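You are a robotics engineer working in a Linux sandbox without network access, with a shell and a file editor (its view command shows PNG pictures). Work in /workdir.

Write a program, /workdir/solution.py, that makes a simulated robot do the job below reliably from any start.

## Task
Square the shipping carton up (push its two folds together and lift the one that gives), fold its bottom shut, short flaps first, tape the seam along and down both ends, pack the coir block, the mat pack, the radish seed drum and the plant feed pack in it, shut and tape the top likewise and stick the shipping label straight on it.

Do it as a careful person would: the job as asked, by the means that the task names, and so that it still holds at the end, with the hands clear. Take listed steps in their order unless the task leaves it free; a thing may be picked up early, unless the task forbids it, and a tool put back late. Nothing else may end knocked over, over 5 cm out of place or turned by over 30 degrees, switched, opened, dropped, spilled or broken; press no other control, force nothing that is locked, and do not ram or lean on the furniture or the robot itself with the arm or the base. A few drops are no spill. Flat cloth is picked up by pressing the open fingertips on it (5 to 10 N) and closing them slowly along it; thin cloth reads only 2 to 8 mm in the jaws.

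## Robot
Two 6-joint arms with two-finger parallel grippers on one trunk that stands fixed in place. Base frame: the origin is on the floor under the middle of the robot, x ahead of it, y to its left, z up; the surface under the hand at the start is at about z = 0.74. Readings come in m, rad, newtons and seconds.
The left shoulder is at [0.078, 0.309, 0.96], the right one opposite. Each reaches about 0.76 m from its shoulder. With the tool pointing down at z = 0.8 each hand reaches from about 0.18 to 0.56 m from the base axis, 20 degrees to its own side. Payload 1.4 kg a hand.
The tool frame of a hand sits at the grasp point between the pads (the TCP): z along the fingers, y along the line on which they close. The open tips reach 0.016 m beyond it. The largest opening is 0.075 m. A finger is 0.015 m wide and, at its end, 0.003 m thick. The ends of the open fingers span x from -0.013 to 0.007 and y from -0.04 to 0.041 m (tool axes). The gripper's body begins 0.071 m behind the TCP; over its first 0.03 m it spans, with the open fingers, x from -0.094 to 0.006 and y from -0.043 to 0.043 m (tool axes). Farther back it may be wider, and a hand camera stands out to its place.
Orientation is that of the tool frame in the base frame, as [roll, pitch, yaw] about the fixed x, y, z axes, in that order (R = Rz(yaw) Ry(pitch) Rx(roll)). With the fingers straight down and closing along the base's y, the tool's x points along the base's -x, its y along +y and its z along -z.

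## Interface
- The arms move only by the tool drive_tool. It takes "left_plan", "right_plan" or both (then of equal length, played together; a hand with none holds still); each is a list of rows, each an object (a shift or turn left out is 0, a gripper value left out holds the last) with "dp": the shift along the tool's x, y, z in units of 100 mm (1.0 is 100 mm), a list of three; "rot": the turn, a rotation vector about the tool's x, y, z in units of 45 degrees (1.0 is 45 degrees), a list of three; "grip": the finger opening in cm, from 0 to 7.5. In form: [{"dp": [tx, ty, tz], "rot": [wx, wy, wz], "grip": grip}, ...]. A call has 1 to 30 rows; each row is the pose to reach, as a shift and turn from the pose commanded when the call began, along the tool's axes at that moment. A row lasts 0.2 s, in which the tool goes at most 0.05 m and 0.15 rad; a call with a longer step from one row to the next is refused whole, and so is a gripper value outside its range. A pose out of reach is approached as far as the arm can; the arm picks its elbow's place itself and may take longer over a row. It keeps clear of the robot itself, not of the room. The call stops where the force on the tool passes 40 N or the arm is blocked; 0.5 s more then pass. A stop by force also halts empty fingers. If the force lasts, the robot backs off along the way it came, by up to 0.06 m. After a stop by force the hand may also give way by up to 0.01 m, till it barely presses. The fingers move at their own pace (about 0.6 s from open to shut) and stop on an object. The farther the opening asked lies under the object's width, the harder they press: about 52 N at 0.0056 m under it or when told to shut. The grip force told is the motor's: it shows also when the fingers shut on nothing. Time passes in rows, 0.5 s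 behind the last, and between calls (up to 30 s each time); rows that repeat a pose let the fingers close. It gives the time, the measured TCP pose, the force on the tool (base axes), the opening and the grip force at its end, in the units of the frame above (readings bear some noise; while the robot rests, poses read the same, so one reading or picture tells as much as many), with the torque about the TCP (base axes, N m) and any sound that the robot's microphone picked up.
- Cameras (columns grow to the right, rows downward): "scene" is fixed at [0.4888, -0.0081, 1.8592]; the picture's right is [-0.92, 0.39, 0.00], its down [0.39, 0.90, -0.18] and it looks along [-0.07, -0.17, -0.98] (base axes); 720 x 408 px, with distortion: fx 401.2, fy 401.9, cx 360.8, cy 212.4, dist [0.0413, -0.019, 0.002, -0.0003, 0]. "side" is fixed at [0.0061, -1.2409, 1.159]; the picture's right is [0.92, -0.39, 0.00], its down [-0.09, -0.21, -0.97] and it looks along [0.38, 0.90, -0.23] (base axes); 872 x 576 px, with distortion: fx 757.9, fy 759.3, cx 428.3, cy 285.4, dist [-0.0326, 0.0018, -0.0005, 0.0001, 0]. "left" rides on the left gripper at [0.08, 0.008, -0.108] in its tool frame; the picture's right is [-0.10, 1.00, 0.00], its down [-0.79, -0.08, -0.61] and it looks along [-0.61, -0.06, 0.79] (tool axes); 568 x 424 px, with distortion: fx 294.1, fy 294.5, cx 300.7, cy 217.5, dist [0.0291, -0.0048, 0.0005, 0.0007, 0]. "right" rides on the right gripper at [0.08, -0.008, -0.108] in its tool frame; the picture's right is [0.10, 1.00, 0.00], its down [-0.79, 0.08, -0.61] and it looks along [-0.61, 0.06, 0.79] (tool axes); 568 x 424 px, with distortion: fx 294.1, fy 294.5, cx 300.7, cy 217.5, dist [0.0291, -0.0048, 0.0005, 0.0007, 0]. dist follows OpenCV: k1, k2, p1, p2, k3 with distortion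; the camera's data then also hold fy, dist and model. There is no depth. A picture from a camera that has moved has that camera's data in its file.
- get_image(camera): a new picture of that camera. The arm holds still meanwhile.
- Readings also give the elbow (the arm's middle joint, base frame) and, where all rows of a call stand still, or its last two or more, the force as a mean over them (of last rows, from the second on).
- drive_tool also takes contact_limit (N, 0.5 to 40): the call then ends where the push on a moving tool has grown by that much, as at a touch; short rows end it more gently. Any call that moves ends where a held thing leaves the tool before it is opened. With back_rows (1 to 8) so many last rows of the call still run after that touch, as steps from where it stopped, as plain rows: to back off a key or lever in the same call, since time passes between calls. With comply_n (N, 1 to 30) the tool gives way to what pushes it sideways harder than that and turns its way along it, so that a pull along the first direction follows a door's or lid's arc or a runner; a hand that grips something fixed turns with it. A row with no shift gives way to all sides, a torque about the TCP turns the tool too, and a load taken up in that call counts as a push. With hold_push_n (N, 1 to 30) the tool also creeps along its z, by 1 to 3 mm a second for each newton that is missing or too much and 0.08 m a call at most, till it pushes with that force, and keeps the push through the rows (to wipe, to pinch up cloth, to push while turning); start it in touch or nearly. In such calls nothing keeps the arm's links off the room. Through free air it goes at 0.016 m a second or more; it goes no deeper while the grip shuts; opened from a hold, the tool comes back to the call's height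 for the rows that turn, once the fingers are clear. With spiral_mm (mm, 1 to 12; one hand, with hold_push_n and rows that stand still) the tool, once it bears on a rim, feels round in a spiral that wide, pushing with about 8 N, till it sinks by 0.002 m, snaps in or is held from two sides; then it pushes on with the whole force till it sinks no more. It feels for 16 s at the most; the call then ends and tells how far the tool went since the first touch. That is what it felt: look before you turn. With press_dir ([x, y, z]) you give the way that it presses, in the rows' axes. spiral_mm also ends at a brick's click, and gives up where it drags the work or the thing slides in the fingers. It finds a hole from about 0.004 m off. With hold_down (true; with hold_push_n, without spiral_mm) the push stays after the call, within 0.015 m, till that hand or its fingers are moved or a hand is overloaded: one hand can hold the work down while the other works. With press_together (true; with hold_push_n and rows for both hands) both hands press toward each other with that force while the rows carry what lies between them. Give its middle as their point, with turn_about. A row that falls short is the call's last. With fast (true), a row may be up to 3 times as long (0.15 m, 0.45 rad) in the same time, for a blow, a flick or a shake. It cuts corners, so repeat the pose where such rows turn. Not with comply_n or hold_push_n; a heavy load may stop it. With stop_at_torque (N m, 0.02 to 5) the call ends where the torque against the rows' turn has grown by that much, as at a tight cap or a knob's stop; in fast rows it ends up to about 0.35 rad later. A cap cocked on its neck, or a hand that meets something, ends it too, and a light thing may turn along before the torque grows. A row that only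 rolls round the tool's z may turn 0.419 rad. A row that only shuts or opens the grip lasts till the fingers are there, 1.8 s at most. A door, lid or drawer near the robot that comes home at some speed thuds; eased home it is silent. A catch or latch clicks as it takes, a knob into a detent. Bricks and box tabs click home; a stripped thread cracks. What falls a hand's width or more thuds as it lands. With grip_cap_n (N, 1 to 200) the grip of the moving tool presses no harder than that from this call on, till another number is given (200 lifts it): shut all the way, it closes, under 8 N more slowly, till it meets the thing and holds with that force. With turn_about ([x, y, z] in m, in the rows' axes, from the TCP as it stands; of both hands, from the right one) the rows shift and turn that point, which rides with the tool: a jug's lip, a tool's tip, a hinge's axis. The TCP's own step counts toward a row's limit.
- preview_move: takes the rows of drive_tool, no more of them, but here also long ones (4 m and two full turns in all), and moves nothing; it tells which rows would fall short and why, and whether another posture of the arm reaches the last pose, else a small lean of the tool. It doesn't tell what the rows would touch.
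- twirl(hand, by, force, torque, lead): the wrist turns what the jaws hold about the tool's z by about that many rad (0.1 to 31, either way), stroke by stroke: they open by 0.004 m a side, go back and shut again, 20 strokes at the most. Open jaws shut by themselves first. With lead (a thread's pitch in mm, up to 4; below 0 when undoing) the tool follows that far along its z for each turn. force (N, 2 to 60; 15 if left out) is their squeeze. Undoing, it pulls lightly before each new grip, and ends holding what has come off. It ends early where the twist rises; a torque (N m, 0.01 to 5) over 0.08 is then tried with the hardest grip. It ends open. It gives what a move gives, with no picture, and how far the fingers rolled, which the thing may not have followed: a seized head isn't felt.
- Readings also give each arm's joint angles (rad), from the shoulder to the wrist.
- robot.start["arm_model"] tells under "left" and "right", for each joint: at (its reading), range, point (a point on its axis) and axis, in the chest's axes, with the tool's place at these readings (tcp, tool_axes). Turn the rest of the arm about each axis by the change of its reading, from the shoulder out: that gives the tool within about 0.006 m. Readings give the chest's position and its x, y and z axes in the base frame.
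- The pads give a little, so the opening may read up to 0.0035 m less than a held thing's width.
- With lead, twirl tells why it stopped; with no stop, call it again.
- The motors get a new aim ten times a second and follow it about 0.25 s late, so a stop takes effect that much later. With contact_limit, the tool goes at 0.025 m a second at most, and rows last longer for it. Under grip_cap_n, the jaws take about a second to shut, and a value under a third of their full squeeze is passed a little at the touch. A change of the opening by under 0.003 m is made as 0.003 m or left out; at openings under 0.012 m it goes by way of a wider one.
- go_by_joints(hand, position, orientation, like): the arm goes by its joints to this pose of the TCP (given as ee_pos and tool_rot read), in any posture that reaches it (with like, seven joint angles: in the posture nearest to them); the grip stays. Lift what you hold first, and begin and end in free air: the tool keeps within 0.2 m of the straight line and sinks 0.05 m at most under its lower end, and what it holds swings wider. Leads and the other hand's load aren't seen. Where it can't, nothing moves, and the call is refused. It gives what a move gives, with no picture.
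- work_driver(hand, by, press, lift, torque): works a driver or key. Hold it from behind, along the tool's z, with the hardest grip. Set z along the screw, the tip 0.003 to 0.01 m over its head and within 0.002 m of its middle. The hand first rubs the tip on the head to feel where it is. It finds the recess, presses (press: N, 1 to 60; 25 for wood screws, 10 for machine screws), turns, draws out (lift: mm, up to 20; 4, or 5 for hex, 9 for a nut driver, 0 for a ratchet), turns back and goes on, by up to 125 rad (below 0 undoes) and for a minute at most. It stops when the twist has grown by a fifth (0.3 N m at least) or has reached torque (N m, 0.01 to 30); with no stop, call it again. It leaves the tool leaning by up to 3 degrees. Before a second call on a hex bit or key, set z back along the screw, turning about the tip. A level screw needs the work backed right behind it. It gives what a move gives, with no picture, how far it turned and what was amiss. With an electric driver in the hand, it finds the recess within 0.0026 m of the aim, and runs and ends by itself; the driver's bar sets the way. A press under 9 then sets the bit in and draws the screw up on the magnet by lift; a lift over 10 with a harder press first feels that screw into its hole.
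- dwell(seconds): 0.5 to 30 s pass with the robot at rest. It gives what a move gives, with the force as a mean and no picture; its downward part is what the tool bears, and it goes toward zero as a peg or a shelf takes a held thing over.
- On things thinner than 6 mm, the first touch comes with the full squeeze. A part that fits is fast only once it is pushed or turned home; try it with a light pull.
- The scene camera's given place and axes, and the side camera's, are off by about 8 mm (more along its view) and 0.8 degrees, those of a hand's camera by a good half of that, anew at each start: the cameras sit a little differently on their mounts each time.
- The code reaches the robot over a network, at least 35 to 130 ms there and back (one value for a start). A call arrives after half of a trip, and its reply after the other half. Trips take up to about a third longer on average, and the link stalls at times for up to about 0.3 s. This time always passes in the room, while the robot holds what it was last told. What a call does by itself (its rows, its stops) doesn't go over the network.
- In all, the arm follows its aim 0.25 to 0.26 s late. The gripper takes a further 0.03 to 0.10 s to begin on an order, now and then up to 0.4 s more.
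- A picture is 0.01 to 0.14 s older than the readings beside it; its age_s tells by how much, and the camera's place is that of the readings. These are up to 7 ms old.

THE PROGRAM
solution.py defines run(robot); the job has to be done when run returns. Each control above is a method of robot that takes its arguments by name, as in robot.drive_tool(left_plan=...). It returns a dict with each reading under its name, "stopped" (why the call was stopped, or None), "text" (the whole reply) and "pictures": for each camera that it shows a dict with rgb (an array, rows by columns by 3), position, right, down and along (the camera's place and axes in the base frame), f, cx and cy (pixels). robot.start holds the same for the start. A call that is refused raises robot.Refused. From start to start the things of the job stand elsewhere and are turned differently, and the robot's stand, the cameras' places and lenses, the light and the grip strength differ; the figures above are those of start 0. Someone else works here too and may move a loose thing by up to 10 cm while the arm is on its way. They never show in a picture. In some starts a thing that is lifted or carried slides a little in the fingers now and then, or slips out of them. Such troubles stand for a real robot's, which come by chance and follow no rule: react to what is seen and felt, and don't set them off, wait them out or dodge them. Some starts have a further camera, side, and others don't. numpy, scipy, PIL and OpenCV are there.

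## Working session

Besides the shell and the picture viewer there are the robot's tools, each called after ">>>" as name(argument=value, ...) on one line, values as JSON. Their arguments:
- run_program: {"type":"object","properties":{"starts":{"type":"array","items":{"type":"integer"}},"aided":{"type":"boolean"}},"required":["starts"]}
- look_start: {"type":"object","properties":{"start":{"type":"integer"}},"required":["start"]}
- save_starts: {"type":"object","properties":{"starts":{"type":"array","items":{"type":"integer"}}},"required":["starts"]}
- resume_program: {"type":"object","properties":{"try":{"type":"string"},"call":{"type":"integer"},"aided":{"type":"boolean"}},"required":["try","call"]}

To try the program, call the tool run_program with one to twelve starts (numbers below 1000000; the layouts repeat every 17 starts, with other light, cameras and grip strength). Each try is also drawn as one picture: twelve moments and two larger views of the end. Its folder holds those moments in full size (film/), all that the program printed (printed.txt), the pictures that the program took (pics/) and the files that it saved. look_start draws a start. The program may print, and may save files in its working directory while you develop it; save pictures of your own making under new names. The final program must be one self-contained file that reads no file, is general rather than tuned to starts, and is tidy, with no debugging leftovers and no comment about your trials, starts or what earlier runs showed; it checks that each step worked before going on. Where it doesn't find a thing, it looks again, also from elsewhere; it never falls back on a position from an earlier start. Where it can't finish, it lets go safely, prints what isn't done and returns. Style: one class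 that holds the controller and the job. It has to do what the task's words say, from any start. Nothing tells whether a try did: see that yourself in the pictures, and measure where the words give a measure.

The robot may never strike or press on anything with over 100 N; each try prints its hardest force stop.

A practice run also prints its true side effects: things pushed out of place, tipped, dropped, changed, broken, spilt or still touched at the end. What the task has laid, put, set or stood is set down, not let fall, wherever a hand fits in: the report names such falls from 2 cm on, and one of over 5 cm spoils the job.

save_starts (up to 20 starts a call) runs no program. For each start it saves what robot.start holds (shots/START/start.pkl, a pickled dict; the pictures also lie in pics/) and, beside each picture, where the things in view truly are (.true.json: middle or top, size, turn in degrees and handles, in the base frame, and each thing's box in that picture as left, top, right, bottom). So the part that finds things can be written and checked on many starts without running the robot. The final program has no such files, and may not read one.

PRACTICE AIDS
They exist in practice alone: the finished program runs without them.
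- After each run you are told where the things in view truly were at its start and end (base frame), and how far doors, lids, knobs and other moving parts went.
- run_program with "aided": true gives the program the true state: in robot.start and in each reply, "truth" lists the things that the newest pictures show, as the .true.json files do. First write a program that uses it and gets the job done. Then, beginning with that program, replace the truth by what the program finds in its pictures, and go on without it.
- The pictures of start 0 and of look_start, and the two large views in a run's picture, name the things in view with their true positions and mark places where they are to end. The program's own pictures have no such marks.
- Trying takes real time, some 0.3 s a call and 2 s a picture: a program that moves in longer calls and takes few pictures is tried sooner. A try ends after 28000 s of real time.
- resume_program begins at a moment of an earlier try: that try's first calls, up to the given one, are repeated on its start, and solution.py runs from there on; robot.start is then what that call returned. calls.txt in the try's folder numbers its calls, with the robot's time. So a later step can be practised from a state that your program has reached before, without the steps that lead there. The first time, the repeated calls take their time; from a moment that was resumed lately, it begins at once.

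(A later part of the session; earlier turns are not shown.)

```bash
cd /workdir; grep -l BUG runs/098*/log.txt; ./Q 098_start83 '^>> packing the radish' | head -40; echo; grep -E "^TROUBLE|   park" runs/098_start40/log.txt | tail -4 | cut -c1-200
```

```text
>> packing the radish seed drum
   slot [.0,-2.0,1.0,-12.0,.0,.02]
   slot [27.0,-4.0,.0,.0,.0,.006]
   pack right 4.567 [4.6,.002,.18,.04]
505 L 318,390,1023 e-1,0,1 r0 F4,1,5 g0
506 R 523,-474,849 e4,-2,0 r1 F-10,3,-1 g73
   confirm radi .99/1.0 err 5,2,0 0
510 R 521,-479,789 e1,-1,0 r0 F1,1,3 g73
511 R 521,-478,789 e0,0,0 r0 F-4,2,1 g73
512 R 520,-478,789 e0,0,0 r0 F-9,7,1 g50
513 R 516,-476,835 e-5,2,-13 r2 F0,0,-5 g50 [3,-1,-1 t2]
515 R 466,-85,974 e-1,0,-5 r1 F1,0,3 g50 [-4,2,3 t8]
   confirm .66/160 at 444,-86,797 y91 w91 90,90,90,90 0,1,1,0 err 3,-1,1 max 4
519 R 463,-85,867 e-4,0,1 r1 F3,0,6 g50 [-5,2,4 t1]
520 R 467,-86,867 e0,-1,1 r0 F-10,-6,2 g50 [-6,5,3 t1]
521 R 436,-84,851 e-31,1,49 r7 F-2,0,30 g50 [-7,4,6 t8] # b:89,89,90,90 t:0,-1,0,1 w89 [.357,-.086,.795] y91 t82
522 R 464,-90,799 e-3,-5,-2 r2 F2,2,4 g60 [-62,20,-7 t0] # b:89,89,90,90 t:0,-1,0,0 w89 [.349,-.086,.796] y96 t90
523 R 466,-87,973 e-1,-2,-7 r1 F1,0,-4 g60 # b:89,89,90,90 t:0,-1,-1,-1 w89 [.351,-.085,.796] y96 t90
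525 R 347,-269,948 e-2,2,-2 r0 F0,2,3 g0
526 L 356,75,965 e0,0,-3 r1 F-6,3,-3 g0
   guesses [.53,.53,.54,.54,.59,.51,.52] .595
   carton .59/459 at 431,-81,792 y95 w92 90,90,90,90 2,0,-1,-1 err 3,-4,-4 max 8
== 532 packing the radish seed drum

TROUBLE the right hand cannot reach that far tape:2123 take_gun:1595 travel:935
   park True False [0.52, -0.6, 0.764] 30.0 0.028 2.058 0.085 0.052
TROUBLE the right hand cannot reach that far tape:2123 take_gun:1595 travel:935
   park True False [0.52, -0.6, 0.764] 30.0 0.028 2.058 0.085 0.052
```

```bash
cd /workdir && awk '/^>> moving the radish/{f=1} f' runs/098_start52/log.txt | grep -vE "   (spot|squaring|park|carton|guesses)|hardest| box| L [0-9]" | sed -E 's/^ ([0-9]+) [0-9]+s/\1/' | cut -c1-150 | head -60; grep -E "   steer|   relocate left|confirm coir" runs/098_start74/log.txt runs/098_start57/log.txt runs/098_start40/log.txt | cut -c10-150 | sed 's/.log.txt//'
```

```text
>> moving the radish seed drum aside
   relocate right [0.525, -0.55, 0.737] 11.946 8.034 0.01
195 R 692,-97,814 e-3,0,0 r1 F-13,-5,2 g75
   confirm radi 0.98/1.0 err -8,-5,2 -0
TROUBLE the right hand cannot reach that far relocate:1919 pick:1827 move:684 <genexpr>:684 state:677
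203 R 695,-98,820 e0,0,0 r0 F11,3,-1 g75
204 R 694,-100,848 e-1,-2,-12 r1 F2,0,-5 g75
206 R 313,-397,1029 e-4,0,1 r1 F4,-1,4 g75
208 R 424,-143,893 e-1,1,0 r1 F-8,-1,0 g0
== 214 moving the radish seed drum aside
>> moving the radish seed drum aside
   relocate right [0.525, -0.55, 0.737] 17.823 11.16 0.011
215 R 708,-106,811 e-2,-1,2 r0 F-10,-4,3 g73
   confirm radi 0.99/1.0 err -5,-6,3 -0
219 R 739,-81,779 e3,0,6 r1 F-16,-6,3 g73
220 R 732,-84,769 e-3,-3,-4 r1 F-2,-1,2 g73
221 R 730,-86,765 e-5,-4,-8 r1 F-2,-2,3 g0
222 R 730,-86,765 e-5,-4,-8 r1 F-3,-1,2 g75
TROUBLE the radish seed drum is not in the fingers relocate:1919 pick:1828 grasp:1819
NEAR recover:2187 {'r:table': 3}
NEAR recover:2187 {'r:table': 3}
227 R 736,-85,774 e4,1,7 r1 F-12,-3,2 g75
228 R 728,-88,792 e-4,-2,-15 r1 F17,4,-4 g75
230 R 314,-399,1030 e-3,-2,2 r0 F5,0,3 g75
232 R 426,-135,894 e-1,-1,-1 r1 F-9,-1,-1 g0
239 R 127,-570,1030 e0,2,2 r0 F3,-5,4 g0
241 R 546,-101,928 e-1,1,1 r0 F-10,-8,-3 g0
== 244 moving the radish seed drum aside
>> moving the radish seed drum aside
   relocate right [0.525, -0.55, 0.737] 30.328 17.004 -0.004
245 R 709,-89,807 e-2,-3,0 r1 F1,0,3 g75
   confirm radi 0.98/1.0 err -7,2,3 0
TROUBLE the right hand cannot reach that far relocate:1919 pick:1827 move:684 <genexpr>:684 state:677
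253 R 705,-90,802 e-2,-1,-4 r1 F10,3,-3 g75
254 R 705,-92,835 e-3,-2,-11 r1 F-2,0,-5 g75
256 R 316,-397,1031 e-1,0,3 r1 F5,-1,2 g75
258 R 408,-144,911 e-5,-2,-2 r1 F-9,-1,0 g0
== 264 moving the radish seed drum aside
>> moving the radish seed drum aside
   relocate right [0.525, -0.55, 0.737] 53.113 29.404 -0.014
265 R 712,-76,807 e-3,-1,0 r1 F-11,-4,4 g73
   confirm radi 1.00/1.0 err -7,-1,4 0
NEAR pick:1827 {'r:table': -17}
269 R 757,-58,805 e6,1,27 r2 F-15,-5,9 g73
NEAR pick:1828 {'r:table': -17}
270 R 760,-56,802 e9,3,24 r2 F-14,-6,13 g73
NEAR pick:1828 {'r:table': -17}
271 R 760,-56,802 e9,3,24 r2 F-7,-2,12 g0
NEAR pick:1828 {'r:table': -17}
272 R 760,-56,802 e9,3,24 r2 F-8,-3,12 g75
TROUBLE the radish seed drum is not in the fingers relocate:1919 pick:1828 grasp:1819
NEAR recover:2187 {'r:table': -13}
NEAR recover:2187 {'r:table': 3}
277 R 760,-57,805 e1,1,-1 r0 F-8,-3,8 g75
278 R 758,-58,827 e-3,-1,-19 r2 F16,5,-5 g75
280 R 314,-399,1032 e-3,-3,4 r1 F4,0,3 g75
282 R 418,-154,909 e-1,-3,-3 r1 F-9,0,-1 g0
289 R 128,-571,1031 e0,1,3 r1 F3,-4,4 g0
291 R 550,-112,926 e1,0,1 r0 F-10,-5,-2 g0
== 294 moving the radish seed drum aside
start74:   steer 62.644 0.045 0.022 [0.779, 0.294, 0.741] 102.615
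start74:   confirm coir 0.98/1.0 err -5,-15,-5 -8
start74:   steer 61.937 0.051 0.009 [0.745, 0.347, 0.741] 121.937
start74:   confirm coir 0.97/1.0 err -7,-13,-4 -0
start74:   steer 61.543 0.322 0.016 [0.762, 0.293, 0.741] -76.826
start74:   confirm coir 1.00/1.0 err 1,-8,-2 -0
start74:   steer 63.305 0.253 0.01 [0.768, 0.239, 0.741] -92.121
start74:   confirm coir 0.95/1.0 err 6,-13,-3 2
start74:   steer 62.859 0.046 0.008 [0.753, 0.299, 0.741] 108.35
start74:   confirm coir 1.00/1.0 err -2,-7,-2 0
start74:   steer 65.131 0.038 0.005 [0.754, 0.169, 0.741] -95.213
start74:   confirm coir 1.00/1.0 err 0,-6,-2 -1
start74:   steer 62.062 0.263 0.01 [0.731, 0.123, 0.741] -112.753
start74:   confirm coir 1.00/1.0 err 12,-17,-4 5
start74:   steer 64.435 0.045 0.0 [0.726, 0.252, 0.741] 111.316
start74:   confirm coir 1.00/1.0 err -4,-7,-3 1
start74:   steer 62.311 0.629 0.006 [0.73, 0.194, 0.741] -89.349
start74:   confirm coir 0.93/1.0 err 8,-16,-5 3
start57:   steer 61.866 0.047 0.022 [0.771, 0.296, 0.747] 106.692
start57:   confirm coir 0.95/1.0 err -6,-13,-4 -5
start57:   steer 63.057 0.253 0.01 [0.766, 0.241, 0.747] -93.179
start57:   confirm coir 0.85/1.0 err 3,-12,-2 4
start57:   steer 62.337 0.06 0.009 [0.753, 0.305, 0.747] 108.013
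start57:   confirm coir 0.99/1.0 err -2,-14,-6 -3
start57:   steer 65.912 0.069 -0.007 [0.676, 0.413, 0.747] 146.183
start57:   confirm coir 0.99/1.0 err -5,-13,-6 -4
start57:   relocate left [0.425, 0.4, 0.747] 1.742 1.266 0.042
start57:   confirm coir 1.00/1.0 err -1,-2,-3 -0
start57:   confirm coir 0.96/1.0 err 2,-5,-2 -0
start40:   steer 63.044 0.045 0.02 [0.782, 0.29, 0.735] 99.279
start40:   confirm coir 0.91/1.0 err -6,-16,-4 -5
start40:   steer 61.849 0.05 0.014 [0.759, 0.345, 0.735] 114.95
start40:   confirm coir 0.87/1.0 err -6,-12,-4 -2
start40:   steer 63.034 0.342 0.011 [0.765, 0.281, 0.735] -85.87
start40:   confirm coir 0.91/1.0 err 3,-11,-4 -0
start40:   steer 64.811 0.061 0.003 [0.746, 0.34, 0.735] 113.326
start40:   confirm coir 0.97/1.0 err -8,-18,-7 -5
start40:   steer 65.592 0.477 0.002 [0.756, 0.276, 0.735] -85.126
start40:   confirm coir 0.91/1.0 err 3,-9,-3 2
start40:   steer 63.068 0.045 0.0 [0.701, 0.395, 0.735] 132.951
start40:   confirm coir 0.93/1.0 err -2,-7,-2 -1
start40:   steer 60.573 0.147 -0.003 [0.64, 0.417, 0.735] 148.673
start40:   confirm coir 1.00/1.0 err -1,-5,-1 -3
```

```bash
cd /workdir; ls; wc -l src/*.py
```

```text
L
Q
S
__pycache__
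a.py
all21
b.py
base.py
bx
c.py
col.py
ctl.py
det.py
dev.py
dry.py
drycls.py
ed.py
ends.py
feas.py
fin
j1.py
j2.py
j3.py
j4.py
j5.py
last
lib.py
mk
mont.py
new.py
off.py
old
pics
rs
runs
scenes.pk
shots
show
solution.py
src
st.py
st_gun.py
st_t1.py
start0
stop.py
t1.py
t2.py
tl
v
viz.py
x1.py
   218 src/00_geometry.py
    85 src/10_shapes.py
   135 src/20_vision.py
   159 src/25_looks.py
   354 src/30_control.py
   122 src/40_look.py
   212 src/50_find.py
   302 src/60_carton.py
   201 src/70_tape.py
   179 src/75_goods.py
    96 src/78_label.py
   180 src/80_job.py
     4 src/90_run.py
  2247 total
```

```bash
cd /workdir; cat src/75_goods.py
```

```text
    # ------------------------------------------------------------ picking and placing

    def raised(self, hand, way, height):
        """The pose so much higher, with the fingers pointing outward as far as the arm needs to get there."""
        p = way.p + height * Z
        R = rot(unit(np.cross(p - arm_foot(hand), Z)), np.arange(0, 60, 3)) @ way.R
        return way._replace(p=p, R=R[np.argmax(true_inverse(p, R, hand, self.arms[hand].error)[1] > 0.15)])

    def pinch(self, hand, name, offset=0.0, best_tilt=0, leeway=40):
        """The best pose to pinch one of the goods near its top; hold is the pose once the pads have squared it."""
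        good, size = self.things[name], self.things[name].size
        yaw, tilt, skew, sway, short = grid(range(0, 360, 15 if is_round(good) else 90 if size[0] - size[1] < 0.004 else 180), range(-20, 71, 5),
                                            (0,) if is_round(good) else range(-30, 31, 10), range(-16, 17, 8), (0,) if offset else (0, 0.14, 0.28))
        yaw = yaw + heading(good.R[:, 0])
        tip = good.p + rot(Z, yaw)[..., 0] * (tilt / 7000 - offset - short * size[0])[:, None] + (size[2] - 0.009 - np.abs(sway) / 3000)[:, None] * Z
        R = rot(Z, yaw + skew) @ rot(X, sway) @ leaning(0, tilt, 0)
        cost = ((tilt - best_tilt) ** 2 + (2.5 * skew) ** 2 + (5 * sway) ** 2) / leeway ** 2 + (short / 0.18) ** 2
        best = self.rate(hand, (tip - R @ TIP)[:, None], R[:, None], 0.075, cost, ("table",), (name, "arm"), ample=0.015, spare=0.2)[0]
        k = best.index
        return changed(best, hand=hand, hold=by_tip(tip[k], leaning(yaw[k], tilt[k], yaw[k])))

    def grasp(self, hand, name, hold, width, force=200):
        """Shuts the fingers on a thing; hold is the pose that the tool then has in the thing's axes."""
        opening = self.arms[hand].grip
        self.settle(hand)
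        self.set_grip(hand, 0, force)
        if abs(self.gap(hand) - width) > 0.008:
            self.set_grip(hand, opening)
            self.missed = name
            raise Trouble(f"the {name} is not in the fingers")
        self.arms[hand].load = Record(thing=self.things.pop(name), width=width, p=hold.p, R=hold.R)

    def pick(self, name, pinch):
        good, size, hand, way, hold = self.things[name], self.things[name].size, pinch.hand, pinch.ways[0], pinch.hold
        hold = Way((hold.p - good.p) @ good.R, good.R.T @ hold.R)
        self.travel(**{hand: self.raised(hand, Way(way.p - 0.045 * way.R[:, 2], way.R, 0.075), 0.015)})
        way = way._replace(p=way.p + self.confirm(name, hand).p - good.p)
        self.move(0.06, **{hand: way})
        self.grasp(hand, name, hold, size[1], 12)
        balls = np.linspace(-0.5, 0.5, 3)[:, None] * (size[0] - size[1]) * X + size[2] / 2 * Z
        self.arms[hand].held = np.c_[(balls - hold.p) @ hold.R, [0.6 * size[1]] * 3]
        self.move(0.08, **{hand: self.raised(hand, way, 0.06)})

    def release(self, hand, place, wider):
        arm = self.arms[hand]
        self.set_grip(hand, min(arm.load.width + wider, 0.075))
        self.unload(hand)
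        self.things[place.kind] = place

    def unload(self, hand):
        arm = self.arms[hand]
        arm.load, arm.held, arm.weight, arm.contact = None, np.zeros((0, 4)), 0.0, TIP

    def put_down(self, hand, place):
        arm = self.arms[hand]
        way = Way(place.p + place.R @ arm.load.p, place.R @ arm.load.R)
        self.travel(**{hand: self.raised(hand, way, 0.05)})
        self.move(0.05, **{hand: way})
        arm.weight = 0.0
        self.move(**{hand: way._replace(push=-2 * Z)})
        self.release(hand, place, 0.03)
        self.move(**{hand: self.raised(hand, way, 0.06)})

    def in_the_way(self):
        """The goods that lie where the work will be, the worst first, or far off behind it."""
        goods = [self.things[name] for name in GOODS if name in self.things]
        gaps = {good.kind: self.zone_gap(lattice(solid(good)[0], 3)).min() for good in goods}
        far = {good.kind for good in goods if norm((good.p - arm_foot(self.nearer_hand(good.p)))[:2]) > 0.6} - self.moved
        return sorted((name for name in gaps if name in far or gaps[name] < 0.012 - 0.012 * self.tries[f"moving the {name} aside"]), key=gaps.get)

    def steering(self, name, hand, sense, tilt, steps):
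        """Poses in which the straight edge of one finger pushes an oblong by its end, curving toward the arm as its reach allows."""
        good, foot = self.things[name], arm_foot(hand)
        places, yaws = [good.p], [heading(good.R[:, 0] * sense * np.cross(good.p - foot, good.R[:, 0])[2])]

        def poses(place, yaw, behind=0.0, up=0.0):
            R = leaning(yaw - 90 * sense, tilt, yaw - (63 + tilt) * sense)
            edge = place + rot(Z, yaw) @ vec(-good.size[0] / 2 - behind, (up - 0.018) * sense, 0.02 + up)
            return edge - R @ vec(0.007, -0.0375 * sense, 0.016), R

        while len(yaws) < steps and cos(yaws[-1] - heading(foot - places[-1])) < cos(45):
            yaw = yaws[-1] + sense * np.linspace(3.2, 0, 9)
            places.append(places[-1] + 0.01 * rot(Z, yaws[-1])[:, 0])
            room = true_inverse(*poses(places[-1], yaw), hand, self.arms[hand].error)[1]
            yaws.append(yaw[np.minimum(room, 0.045).argmax()])
        p, R = map(np.array, zip(poses(places[0], yaws[0], 0.01, 0.04), poses(places[0], yaws[0], 0.01), *map(poses, places, yaws),
                                 poses(places[-1], yaws[-1], 0.015, 0.04)))
        free = self.free_room(np.array(places) + 0.01 * Z, (name,))[3:].min(initial=1) - good.size[0] / 2
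        best = self.rate(hand, p[None], R[None], 0.075, 20 * max(1 - free / 0.02, 0) ** 2, ("table",), (name, "arm"), ample=0.02, spare=0.04)[0]
        return changed(best, cost=best.cost + norm(places[-1] - foot) / 0.012, place=changed(good, p=places[-1], R=rot(Z, yaws[-1])))

    def steer(self, name, hand):
        """Brings an oblong nearer that lies too far off and too crosswise to be pinched."""
        best = cheapest(lambda choice: self.steering(name, hand, *choice), product((1, -1), (81, 77, 72, 66, 60, 54), (14, 10, 7)))
        log('   steer', best.cost, best.room, best.gap, best.place.p, heading(best.place.R[:, 0]))
        self.make_way(OTHER[hand], best.balls)
        self.travel(**{hand: best.ways[0]._replace(grip=0.075)})
        self.confirm(name, hand)
        self.missed = name
        self.move(0.04, **{hand: best.ways})
        self.things[name] = best.place

    def relocate(self, name, taker=None):
        """Sets one of the goods down at a free spot, handy for the hand that is to take it next."""
        good = self.things[name]
        size, near = good.size, self.nearer_hand(good.p)
        outward = (good.p - arm_foot(near)) * (1, 1, 0)
        if size[0] > 0.07 and norm(outward) > 0.68 - 0.015 * self.tries[f"moving the {name} aside"] and abs(unit(outward) @ good.R[:, 0]) < cos(50):
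            return self.steer(name, near)
        x, y = grid(np.arange(0.2, 0.8, 0.025), np.arange(-0.8, 0.81, 0.025))
        spots = np.c_[x, y, 0 * x + self.table_z]
        around = spots[:, None] + np.vstack([circle(norm(size[:2]) / 2, height)[::3] for height in (0.005, size[2])])
        gap = np.min([self.free_room(around, (name,)).min(1), self.zone_gap(around).min(1),
                      *[norm(spots - self.things[other].p) - 0.085 for other in GOODS if other in self.things and other != name]], 0)

        def plan(hand):
            pinch, away = self.pinch(hand, name), (spots - arm_foot(taker or hand))[:, :2]
            cost = 6 * np.maximum(1 - gap / 0.04, 0) ** 2 + ((norm(away) - 0.36) / 0.12) ** 2 + 2 * norm(spots - good.p)
            cost += (np.maximum(-SIDE[hand] * y, 0) / 0.1) ** 2
            k, turn = grid(np.argsort(cost + 50 * np.maximum(norm(spots - arm_foot(hand)) - 0.65, 0))[:60], range(-60, 61, 15))
            turns = rot(Z, heading(away[k]) - heading(-pinch.hold.R[:, 0]) + turn)
            p, R = (spots[k] + turns @ (pinch.hold.p - good.p))[:, None] + vec(ZERO, 0.05 * Z), turns[:, None] @ ([pinch.hold.R] * 2)
            put = self.rate(hand, p, R, 0.075, cost[k] + (turn / 70) ** 2, ("table",), (name, "arm"), ample=0.02)[0]
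            return Record(cost=pinch.cost + put.cost, pinch=pinch, balls=np.vstack([pinch.balls, put.balls]),
                          place=changed(good, p=spots[k[put.index]], R=turns[put.index] @ good.R))

        best = cheapest(plan, SIDE)
        log('   relocate', best.pinch.hand, best.place.p, best.cost, best.pinch.cost, best.pinch.gap)
        self.make_way(OTHER[best.pinch.hand], best.balls)
        self.pick(name, best.pinch)
        self.put_down(best.pinch.hand, best.place)
        self.moved.add(name)

    def slot_pose(self, hand, name, slot):
        """How the hand gets lowest over a place in the carton, whose opening is hardly larger than it."""
        lid, size = self.lid(), self.things[name].size
        oblong = size[0] > 0.07
        yaw, skew, tilt, sway, offset, fall = grid((90, 270) if oblong else range(0, 360, 90), (0,) if oblong else range(-40, 41, 20),
                                                   range(-15, 16, 5), range(-12, 13, 4), (0.015, 0.028) if oblong else (0,), (0.006, 0.013, 0.02, 0.03))
        R = lid.R @ leaning(yaw + skew, tilt, yaw + skew) @ rot(X, sway)
        p = slot + (2 * CARD + fall + size[2] / 2)[:, None] * Z + apply(R, offset[:, None] * X + (0.009 - size[2] / 2) * Z - TIP)
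        best = self.rate(hand, p[:, None] + vec(0, 0.02, 0.04, 0.065)[:, None] * Z, np.repeat(R[:, None], 4, 1), size[1] + 0.004,
                         (fall / 0.015) ** 2 + (sway / 20) ** 2 + (tilt / 20) ** 2 + (skew / 60) ** 2, ignore=(name, "arm"), ample=0.01, spare=0.12)[0]
        log('   slot', [a[best.index].item() for a in (yaw, skew, tilt, sway, offset, fall)])
        return changed(best, tilt=tilt[best.index], offset=offset[best.index])

    def pack(self, name):
        """Sets one of the goods in its place in the carton or, if it lies awkwardly for that, somewhere handier first."""
        good, lid = self.things[name], self.lid()
        slot = vec(*lid.at(*SLOTS[name], 0)[:2], self.table_z)
        if self.in_carton(good.p):
            self.packed[name] = self.things.pop(name)
            return None

        def plan(hand):
            put = self.slot_pose(hand, name, slot)
            with suppress(Trouble):
                pinch = self.pinch(hand, name, put.offset, put.tilt, 12)
                if pinch.cost < 3 + 2 * self.tries[f"packing the {name}"]:
                    return Record(cost=put.cost + pinch.cost, hand=hand, put=put, pinch=pinch)
            return Record(cost=put.cost + 10 + 10 * norm(good.p - arm_foot(hand)), hand=hand, pinch=None)

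        best = cheapest(plan, SIDE)
        log('   pack', best.hand, best.cost, best.pinch and (round(best.put.cost, 1), round(best.put.gap, 3), round(best.put.room, 2), round(best.pinch.gap, 3)))
        if not best.pinch:
            return self.relocate(name, best.hand)
        hand, (low, *_, high) = best.hand, best.put.ways
        entry = self.raised(hand, low, HEIGHT + FLAP)
        self.stow(OTHER[hand], outward=20)
        self.pick(name, best.pinch)
        self.travel(**{hand: entry})
        self.confirm("carton", hand)
        self.move(0.08, **{hand: high})
        self.settle(hand)
        self.move(0.04, **{hand: low})
        self.release(hand, changed(good, p=slot + 2 * CARD * Z, R=lid.R @ rot(Z, 90)), 0.01)
        self.packed[name] = self.things.pop(name)
        self.move(0.08, **{hand: [high, entry]})
```

```bash
cd /workdir; cat src/30_control.py
```

```text
# ---------------------------------------------------------------- the robot and its job

class Packer:
    """The controller of both arms, and the job."""

    def __init__(self, robot):
        self.robot = robot
        self.reading = robot.start
        self.rehearsal = None
        self.arms = {}
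        for hand in SIDE:
            self.arms[hand] = Record(
                q=self.joints(hand), command=self.read_pose(hand), in_step=True, lag=FRICTION_LAG.copy(),
                slack=np.zeros(6), bias=np.zeros(6), error=np.zeros(13), grip=robot.start[hand + "_finger_gap"],
                push=ZERO, contact=TIP, load=None, weight=0.0, weight_at=ZERO, held=np.zeros((0, 4)))
        self.table, self.table_z = None, 0.74
        self.things, self.zones = {}, {}
        self.mounts = {camera: np.zeros(6) for camera in ("left", "right", "scene")}
        self.lenses = {}
        self.first_view = [self.view(camera, robot.start["pictures"][camera]) for camera in self.mounts][-1]
        self.work = self.gun_home = self.missed = self.label = None
        self.heard, self.tape_force, self.nudged = "", 7.5, False
        self.taped, self.moved, self.fallen = set(), set(), set()
        self.packed, self.tries, self.seed = {}, Counter(), 0

    # ------------------------------------------------------------ readings

    def read_pose(self, hand):
        R = Rotation.from_euler("xyz", self.reading[hand + "_tool_rot"]).as_matrix()
        return np.array(self.reading[hand + "_ee_pos"], float), R

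    def joints(self, hand):
        return self.arms[hand].q if self.rehearsal else inverse(*self.read_pose(hand), hand)[0]

    def pose(self, hand):
        """Where the tool is."""
        return Way(*true_forward(self.joints(hand), hand, self.arms[hand].error))

    def tip(self, hand):
        pose = self.pose(hand)
        return pose.p + pose.R @ TIP

    def aim(self, hand):
        """Where the tool was last told to be."""
        arm = self.arms[hand]
        return Way(*true_forward(arm.q, hand, arm.error), arm.grip, arm.push)

    def gap(self, hand):
        return self.arms[hand].grip if self.rehearsal else self.reading[hand + "_finger_gap"]

    # ------------------------------------------------------------ motion

    def spring_offset(self, hand, q, push):
        """How far the soft joints must be driven past q to bear the load and give the push."""
        arm = self.arms[hand]
        torque = joint_torques(q, hand, arm.weight_at, arm.weight * Z) if arm.weight else 0
        return (torque + (joint_torques(q, hand, arm.contact, push) if np.any(push) else 0)) / STIFFNESS

    def move(self, speed=0.12, joints=False, hold=0, **ways):
        """Moves one or both hands through their ways, in straight lines or by the joints."""
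        ways = {hand: way if isinstance(way, list) else [way] for hand, way in ways.items()}
        legs = max(map(len, ways.values()))
        for hand, given in ways.items():
            ways[hand] = [self.aim(hand)]
            for way in given + given[-1:] * (legs - len(given)):
                ways[hand].append(way if way.grip is not None else way._replace(grip=ways[hand][-1].grip))

        def state(hand, at):
            leg, error = min(int(at), legs - 1), self.arms[hand].error
            (a, b), part = ways[hand][leg:leg + 2], at - leg
            if joints:
                q, room = true_inverse(b.p, b.R, hand, error)
                first = true_inverse(a.p, a.R, hand, error)[0] if leg else self.arms[hand].q
                q = first + part * (q - first)
            else:
                q, room = true_inverse(a.p + part * (b.p - a.p), a.R @ spin(part * unspin(a.R.T @ b.R)), hand, error)
            if room < -0.03:
                raise Trouble(f"the {hand} hand cannot reach that far")
            return q, a.grip + part * (b.grip - a.grip), a.push + part * (b.push - a.push)

        if self.rehearsal:
            return self.imagine({hand: [state(hand, leg + 1) for leg in range(legs)] for hand in ways})
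        marks, spans = np.linspace(0, legs, 4 * legs + 1), 0.01
        for hand in ways:
            q = np.array([q + self.spring_offset(hand, q, push) / 2 for q, _, push in (state(hand, m) for m in marks)])
            p, R = forward(q, hand)
            turns = np.maximum(norm(unspin(np.swapaxes(R[:-1], 1, 2) @ R[1:])), np.abs(np.diff(q, axis=0)).max(1) / 1.5)
            spans = np.maximum(spans, np.maximum(norm(np.diff(p, axis=0)) / speed, turns / min(0.62, 0.2 + 3 * speed)))
        times = np.r_[0, np.cumsum(spans)]
        pace = np.r_[0.6, np.ones(max(0, int(np.ceil(times[-1] / 0.2 - 1.6)))), 0.7, 0.3, np.zeros(hold)]
        steps = np.interp(np.cumsum(pace) / pace.sum() * times[-1], times, marks)
        self.play({hand: [state(hand, at) for at in steps] for hand in ways})

    def play(self, states, **options):
        """Drives through rows of (joint angles, grip, push), leading each joint by its friction."""
        if self.rehearsal:
            return self.imagine(states)
        paths = {hand: [] for hand in states}
        for row in zip(*states.values()):
            ends, cuts = {}, 1
            for hand, (q, grip, push) in zip(states, row):
                arm = self.arms[hand]
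                arm.slack = np.clip(arm.slack + np.clip((q - arm.q) / (0.15 * DEG), -1.2, 1.2), -1, 1)
                arm.bias = arm.bias * np.exp(-np.abs(q - arm.q).max() / 0.3)
                lead = q + arm.slack * arm.lag + arm.bias + self.spring_offset(hand, q, push)
                p, R = forward(np.clip(lead, Q_LOW + vec(0, 0, 0.3, 0, 0, 0) + 0.01, Q_HIGH - 0.01), hand)
                p0, R0 = (paths[hand] or [arm.command])[-1][:2]
                turn = unspin(R0.T @ R)
                ends[hand] = p0, R0, p - p0, turn, None if grip == arm.grip and not options else grip
                cuts = max(cuts, int(max(norm(p - p0) / 0.049, norm(turn) / 0.146)) + 1)
                arm.q, arm.grip, arm.push = q, grip, push
            for hand, (p, R, shift, turn, grip) in ends.items():
                paths[hand] += [(p + shift * k / cuts, R @ spin(turn * k / cuts), grip) for k in range(1, cuts + 1)]
        count = max(map(len, paths.values()))
        for chunk in np.array_split(np.arange(count), -(-count // 30)):
            self.send({hand: [path[k] for k in chunk] for hand, path in paths.items()}, options)

    def send(self, paths, options):
        plans = {}
        for hand, path in paths.items():
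            p0, R0 = self.arms[hand].command
            plans[hand + "_plan"] = [
                {"dp": (R0.T @ (p - p0) * 10).tolist(), "rot": (unspin(R0.T @ R) / (45 * DEG)).tolist(),
                 **({} if grip is None else {"grip": float(np.clip(100 * grip, 0, 7.5))})} for p, R, grip in path]
        try:
            self.reading = self.robot.drive_tool(**plans, **options)
        except self.robot.Refused as refusal:
            raise Trouble(f"a move was refused: {refusal}") from None
        self.heard += str(self.reading.get("heard", ""))
        fault = self.reading["stopped"] or next((key for key in self.reading if "out of reach" in key), None)
        for hand, path in paths.items():
            self.arms[hand].command = path[-1][:2]
        if not fault:
            return
        for hand, arm in self.arms.items():
            stopped = hand in paths or f"({hand} hand)" in fault
            arm.in_step = stopped and "measured one" in fault
            if stopped:
                arm.command, arm.q = self.read_pose(hand), self.joints(hand)
                arm.slack, arm.bias, arm.push = np.zeros(6), np.zeros(6), ZERO
        raise Trouble(f"a move was cut short: {fault}")

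    def resync(self, hand):
        """After a stop, makes the robot's commanded pose a known one again. Needs free air."""
        arm = self.arms[hand]
        p, R = forward(arm.q, hand)
        try:
            self.reading = self.robot.go_by_joints(hand=hand, position=p.tolist(), like=np.insert(arm.q, 2, 0).tolist(),
                                                   orientation=Rotation.from_matrix(R).as_euler("xyz").tolist())
        except self.robot.Refused:
            return
        arm.command, arm.in_step = (p, R), not self.reading["stopped"]

    def settle(self, *hands):
        """Takes out what the joints of free hands still lag behind."""
        for hand in hands:
            arm = self.arms[hand]
            miss = arm.q - self.joints(hand)
            way = np.sign(miss) * (np.abs(miss) > 0.12 * DEG)
            arm.bias = arm.bias + miss * (way * arm.slack > 0.9)
            arm.slack = np.where(way != 0, way, arm.slack)
        self.play({hand: [(self.arms[hand].q, self.arms[hand].grip, self.arms[hand].push)] * 2 for hand in hands})

    def shift(self, hand, by, speed=0.12, push=ZERO, grip=None):
        aim = self.aim(hand)
        self.move(speed, **{hand: Way(aim.p + by, aim.R, grip, push)})

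    def set_grip(self, hand, opening, force=200):
        """Opens or shuts the fingers; whether they then hold something is for the caller to check."""
        arm = self.arms[hand]
        with suppress(Trouble):
            self.play({hand: [(arm.q, opening, arm.push)]}, grip_cap_n=force)

    def wait(self, seconds):
        if not self.rehearsal:
            self.reading = self.robot.dwell(seconds=seconds)

    # ------------------------------------------------------------ planning

    def rehearse(self, steps, choice, cost=0.0):
        """Goes through steps in thought, on a table without the goods. Tells how awkward they are and what they sweep."""
        twin = copy(self)
        twin.arms, twin.things = deepcopy(self.arms), {name: thing for name, thing in self.things.items() if name not in GOODS}
        twin.rehearsal = run = Record(room=1, gap=1, apart=1, balls=[], boxes=[], carton=self.things["carton"], choice=choice)
        steps(twin, choice)
        balls = np.vstack(run.balls)
        lack = np.maximum(1 - vec(run.room / 0.13, run.gap / 0.015, run.apart / 0.015), 0)
        return changed(run, cost=cost + 5 * lack @ lack, balls=balls[balls[:, 2] - balls[:, 3] < self.table_z + 0.08])

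    def imagine(self, states):
        run = self.rehearsal
        for hand, rows in states.items():
            arm = self.arms[hand]
            q = np.array([row[0] for row in rows])
            arm.q, arm.grip, arm.push = rows[-1]
            balls = self.balls(hand, q)
            run.room = min(run.room, true_inverse(*true_forward(q, hand, arm.error), hand, arm.error)[1].min())
            run.gap = min(run.gap, self.clearance(hand, balls, ignore=("table", "carton", "gun", "arm")).min())
            run.balls.append(balls.reshape(-1, 4))
        run.apart = min(run.apart, ball_gap(self.balls("left"), self.balls("right")))
        self.imagine_carton()

    def imagine_carton(self):
        run, carton = self.rehearsal, self.things["carton"]
        if carton is run.carton:
            return
        run.carton, boxes = carton, solid(carton)
        points = np.vstack([lattice(box, 5) for box in boxes])
        run.gap = min(run.gap, self.inside_table(carton.p) - 0.05 - 0.03 * abs(carton.R[2, 1]) + max(points[:, 2].min() - self.table_z, 0),
                      *[box_distance(points, box).min() for box in ROBOT_BODY + solid(self.things["feeder"]) + solid(self.things["leaflet"])])
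        run.boxes += boxes

    def note(self, name, *stages):
        """Keeps track of the poses that a thing goes through."""
        for stage in stages:
            self.things[name] = stage
            if self.rehearsal:
                self.imagine_carton()

    def zone_gap(self, points):
        """How far points are from what the steps to come will sweep."""
        gap = np.ones(points.shape[:-1])
        for zone in self.zones.values():
            for box in zone.boxes:
                gap = np.minimum(gap, box_distance(points, box))
            for ball in zone.balls:
                gap = np.minimum(gap, norm(points - ball[:3]) - ball[3])
        return gap

    def free_room(self, points, ignore):
        boxes = [box for name, thing in self.things.items() if name not in ignore for box in solid(thing)]
        return np.min([self.inside_table(points), *[box_distance(points, box) for box in boxes]], 0)

    def inside_table(self, points):
        return (TABLE / 2 - np.abs((points - self.table.p) @ self.table.R)[..., :2]).min(-1)

    def balls(self, hand, q=None, grip=None):
        """Balls that fill an arm and what it holds; those of the fingers and of the held thing come last."""
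        arm = self.arms[hand]
        local = link_balls(hand, self.gap(hand) if grip is None else grip)
        local[-1] = np.vstack([local[-1], arm.held])
        parts = []
        q = inverse(*true_forward(arm.q if q is None else q, hand, arm.error), hand)[0]
        for (origin, R), part in zip(links(q, hand), local):
            centres = origin[..., None, :] + part[:, :3] @ np.swapaxes(R, -1, -2)
            parts.append(np.concatenate([centres, np.broadcast_to(part[:, 3:], centres[..., :1].shape)], -1))
        return np.concatenate(parts, -2)

    def clearance(self, hand, balls, touch=(), ignore=(), extra=()):
        """Gap to the surroundings. The fingers and what they hold may meet the things named in touch."""
        centres, radii = balls[..., :3], balls[..., 3]
        blunt = balls.shape[-2] - FINGER_BALLS - len(self.arms[hand].held)
        gaps = [(box_distance(centres[..., 5:, :], box) - radii[..., 5:]).min(-1) - 0.005 for box in ROBOT_BODY]
        if "table" not in ignore:
            gaps.append((centres[..., 2] - radii - self.table_z)[..., :blunt if "table" in touch else None].min(-1) + 0.005)
        solids = [(box, name in touch) for name, thing in self.things.items() if name not in ignore
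                  for box in solid(thing)] + [(box, True) for box in extra]
        for box, touched in solids:
            some = slice(5, blunt if touched else None)
            gaps.append((box_distance(centres[..., some, :], box) - radii[..., some]).min(-1))
        if "arm" not in ignore:
            gaps.append(ball_gap(balls, self.balls(OTHER[hand])) - 0.01)
        return np.min(gaps, 0)

    def rate(self, hand, p, R, grip=0.0, cost=0.0, touch=(), ignore=(), extra=None, ample=0.03, spare=0.3):
        """Costs of candidate runs of tool poses (candidates by steps); extra holds further boxes for each step."""
        p, R = np.broadcast_to(p, R.shape[:-1]), R
        q, room = true_inverse(p, R, hand, self.arms[hand].error)
        room = room.min(1) - (np.abs(np.diff(q, axis=1)).max((1, 2), initial=0) > 1.5)
        cost = cost + 4 * np.maximum(1 - room / spare, 0) ** 2
        keep = np.flatnonzero(room > 0.03)
        if not len(keep):
            raise Trouble(f"no pose of the {hand} hand reaches there")
        keep = keep[np.argsort(cost[keep])[:min(600, 2000 // q.shape[1])]]
        balls = self.balls(hand, q[keep], grip)
        if extra is None:
            gap = self.clearance(hand, balls, touch, ignore).min(1)
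        else:
            gap = np.min([self.clearance(hand, balls[:, k], touch, ignore, more) for k, more in enumerate(extra)], 0)
        cost = cost[keep] + 6 * np.maximum(1 - gap / ample, 0) ** 2
        return [Record(index=keep[k], cost=cost[k], gap=gap[k], room=room[keep[k]], balls=balls[k],
                       ways=[Way(*pose) for pose in zip(p[keep[k]], R[keep[k]])]) for k in np.argsort(cost)[:60]]

    def easer(self, hand, ways, pitches, skews=(0,), tilts=(0,)):
        """A function that turns poses about the fingertips, as little as the arm needs to get through the given ones."""
        skew, tilt, pitch = grid(skews, tilts, pitches)
        before, after = rot(Z, skew), rot(X, tilt) @ rot(Y, pitch)
        R = before[:, None] @ np.array([way.R for way in ways]) @ after[:, None]
        k = self.rate(hand, np.array([way.p + way.R @ TIP for way in ways]) - R @ TIP, R, ways[0].grip,
                      (skew ** 2 + tilt ** 2 + pitch ** 2 / 2) / 20 ** 2, ignore=("table", "carton", "arm"), ample=0.02, spare=0.2)[0].index
        return lambda way: by_tip(way.p + way.R @ TIP, before[k] @ way.R @ after[k], way.grip, way.push)

    def route(self, hand, goal, grip):
        """Joint angles on a clear way to the goal."""
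        start, random = self.arms[hand].q, np.random.default_rng(self.seed)
        ends = self.clearance(hand, self.balls(hand, np.array([start, goal]), grip))

        def clear(q, want):
            need = np.minimum(*(gap - 0.004 + want * norm(q - end) for gap, end in zip(ends, (start, goal))))
            return self.clearance(hand, self.balls(hand, q, grip)) > np.minimum(need, want)

        def passable(a, b, want):
            return clear(np.linspace(a, b, 4 + int(np.abs(b - a).max() / 0.07)), want).all()

        for want in (0.03, 0.02, 0.008):
            if passable(start, goal, want):
                return [goal]
            vias = start + random.uniform(-0.4, 1.4, (500, 1)).clip(0, 1) * (goal - start)
            vias = vias + random.uniform(0.08, 0.6, (500, 1)) * random.normal(vec(0, -0.9, 0, 0, 0, 0), 0.8, (500, 6))
            vias = np.clip(vias, Q_LOW + vec(0.1, 0.1, 0.5, 0.1, 0.1, 0.1), Q_HIGH - 0.1)
            p, R = forward(vias, hand)
            vias = vias[(p[:, 0] > 0.05) & (np.abs(p[:, 1]) < 0.75) & (p[:, 2] < 1.35) & (norm(inverse(p, R, hand)[0] - vias) < 0.01)]
            nodes = np.vstack([start, goal, vias[clear(vias, want)][:150]])
            lengths, checked = norm((nodes[:, None] - nodes) * vec(1, 1, 1, 0.7, 0.7, 0.7)) + 0.2, set()
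            for _ in range(400):
                before, path = dijkstra(lengths, indices=1, return_predecessors=True)[1], [0]
                while path[-1] > 1 or len(path) == 1:
                    path.append(before[path[-1]])
                if path[-1] < 0:
                    break
                for a, b in sorted(set(zip(path, path[1:])) - checked, key=min):
                    if not passable(nodes[a], nodes[b], want):
                        lengths[a, b] = lengths[b, a] = np.inf
                        break
                    checked.add((a, b))
                else:
                    return list(nodes[path[1:]])
        raise Trouble(f"no clear way for the {hand} hand")

    def travel(self, **goals):
        """Brings one hand, or one after the other, through free air to a pose."""
        for hand, goal in goals.items():
            arm = self.arms[hand]
            q, room = true_inverse(goal.p, goal.R, hand, arm.error)
            if room < 0:
                raise Trouble(f"the {hand} hand cannot reach that far")
            if not arm.in_step:
                self.resync(hand)
            route = [q] if self.rehearsal else self.route(hand, q, max(self.gap(hand), goal.grip or 0))
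            ways = [Way(*true_forward(via, hand, arm.error)) for via in route[:-1]] + [goal]
            self.move(0.21, joints=True, **{hand: ways})

    def make_way(self, hand, balls):
        if ball_gap(self.balls(hand), balls).min() < 0.08:
            self.stow(hand, outward=20)

    def stow(self, *hands, outward=75):
        """Folds arms away to their sides."""
        for hand in hands:
            q = vec(-outward * DEG, -0.35, 2.0, 0.9, np.pi / 2, 0)
            if np.abs(q - self.arms[hand].q).max() > 0.05:
                self.travel(**{hand: Way(*true_forward(q, hand, self.arms[hand].error))})
```

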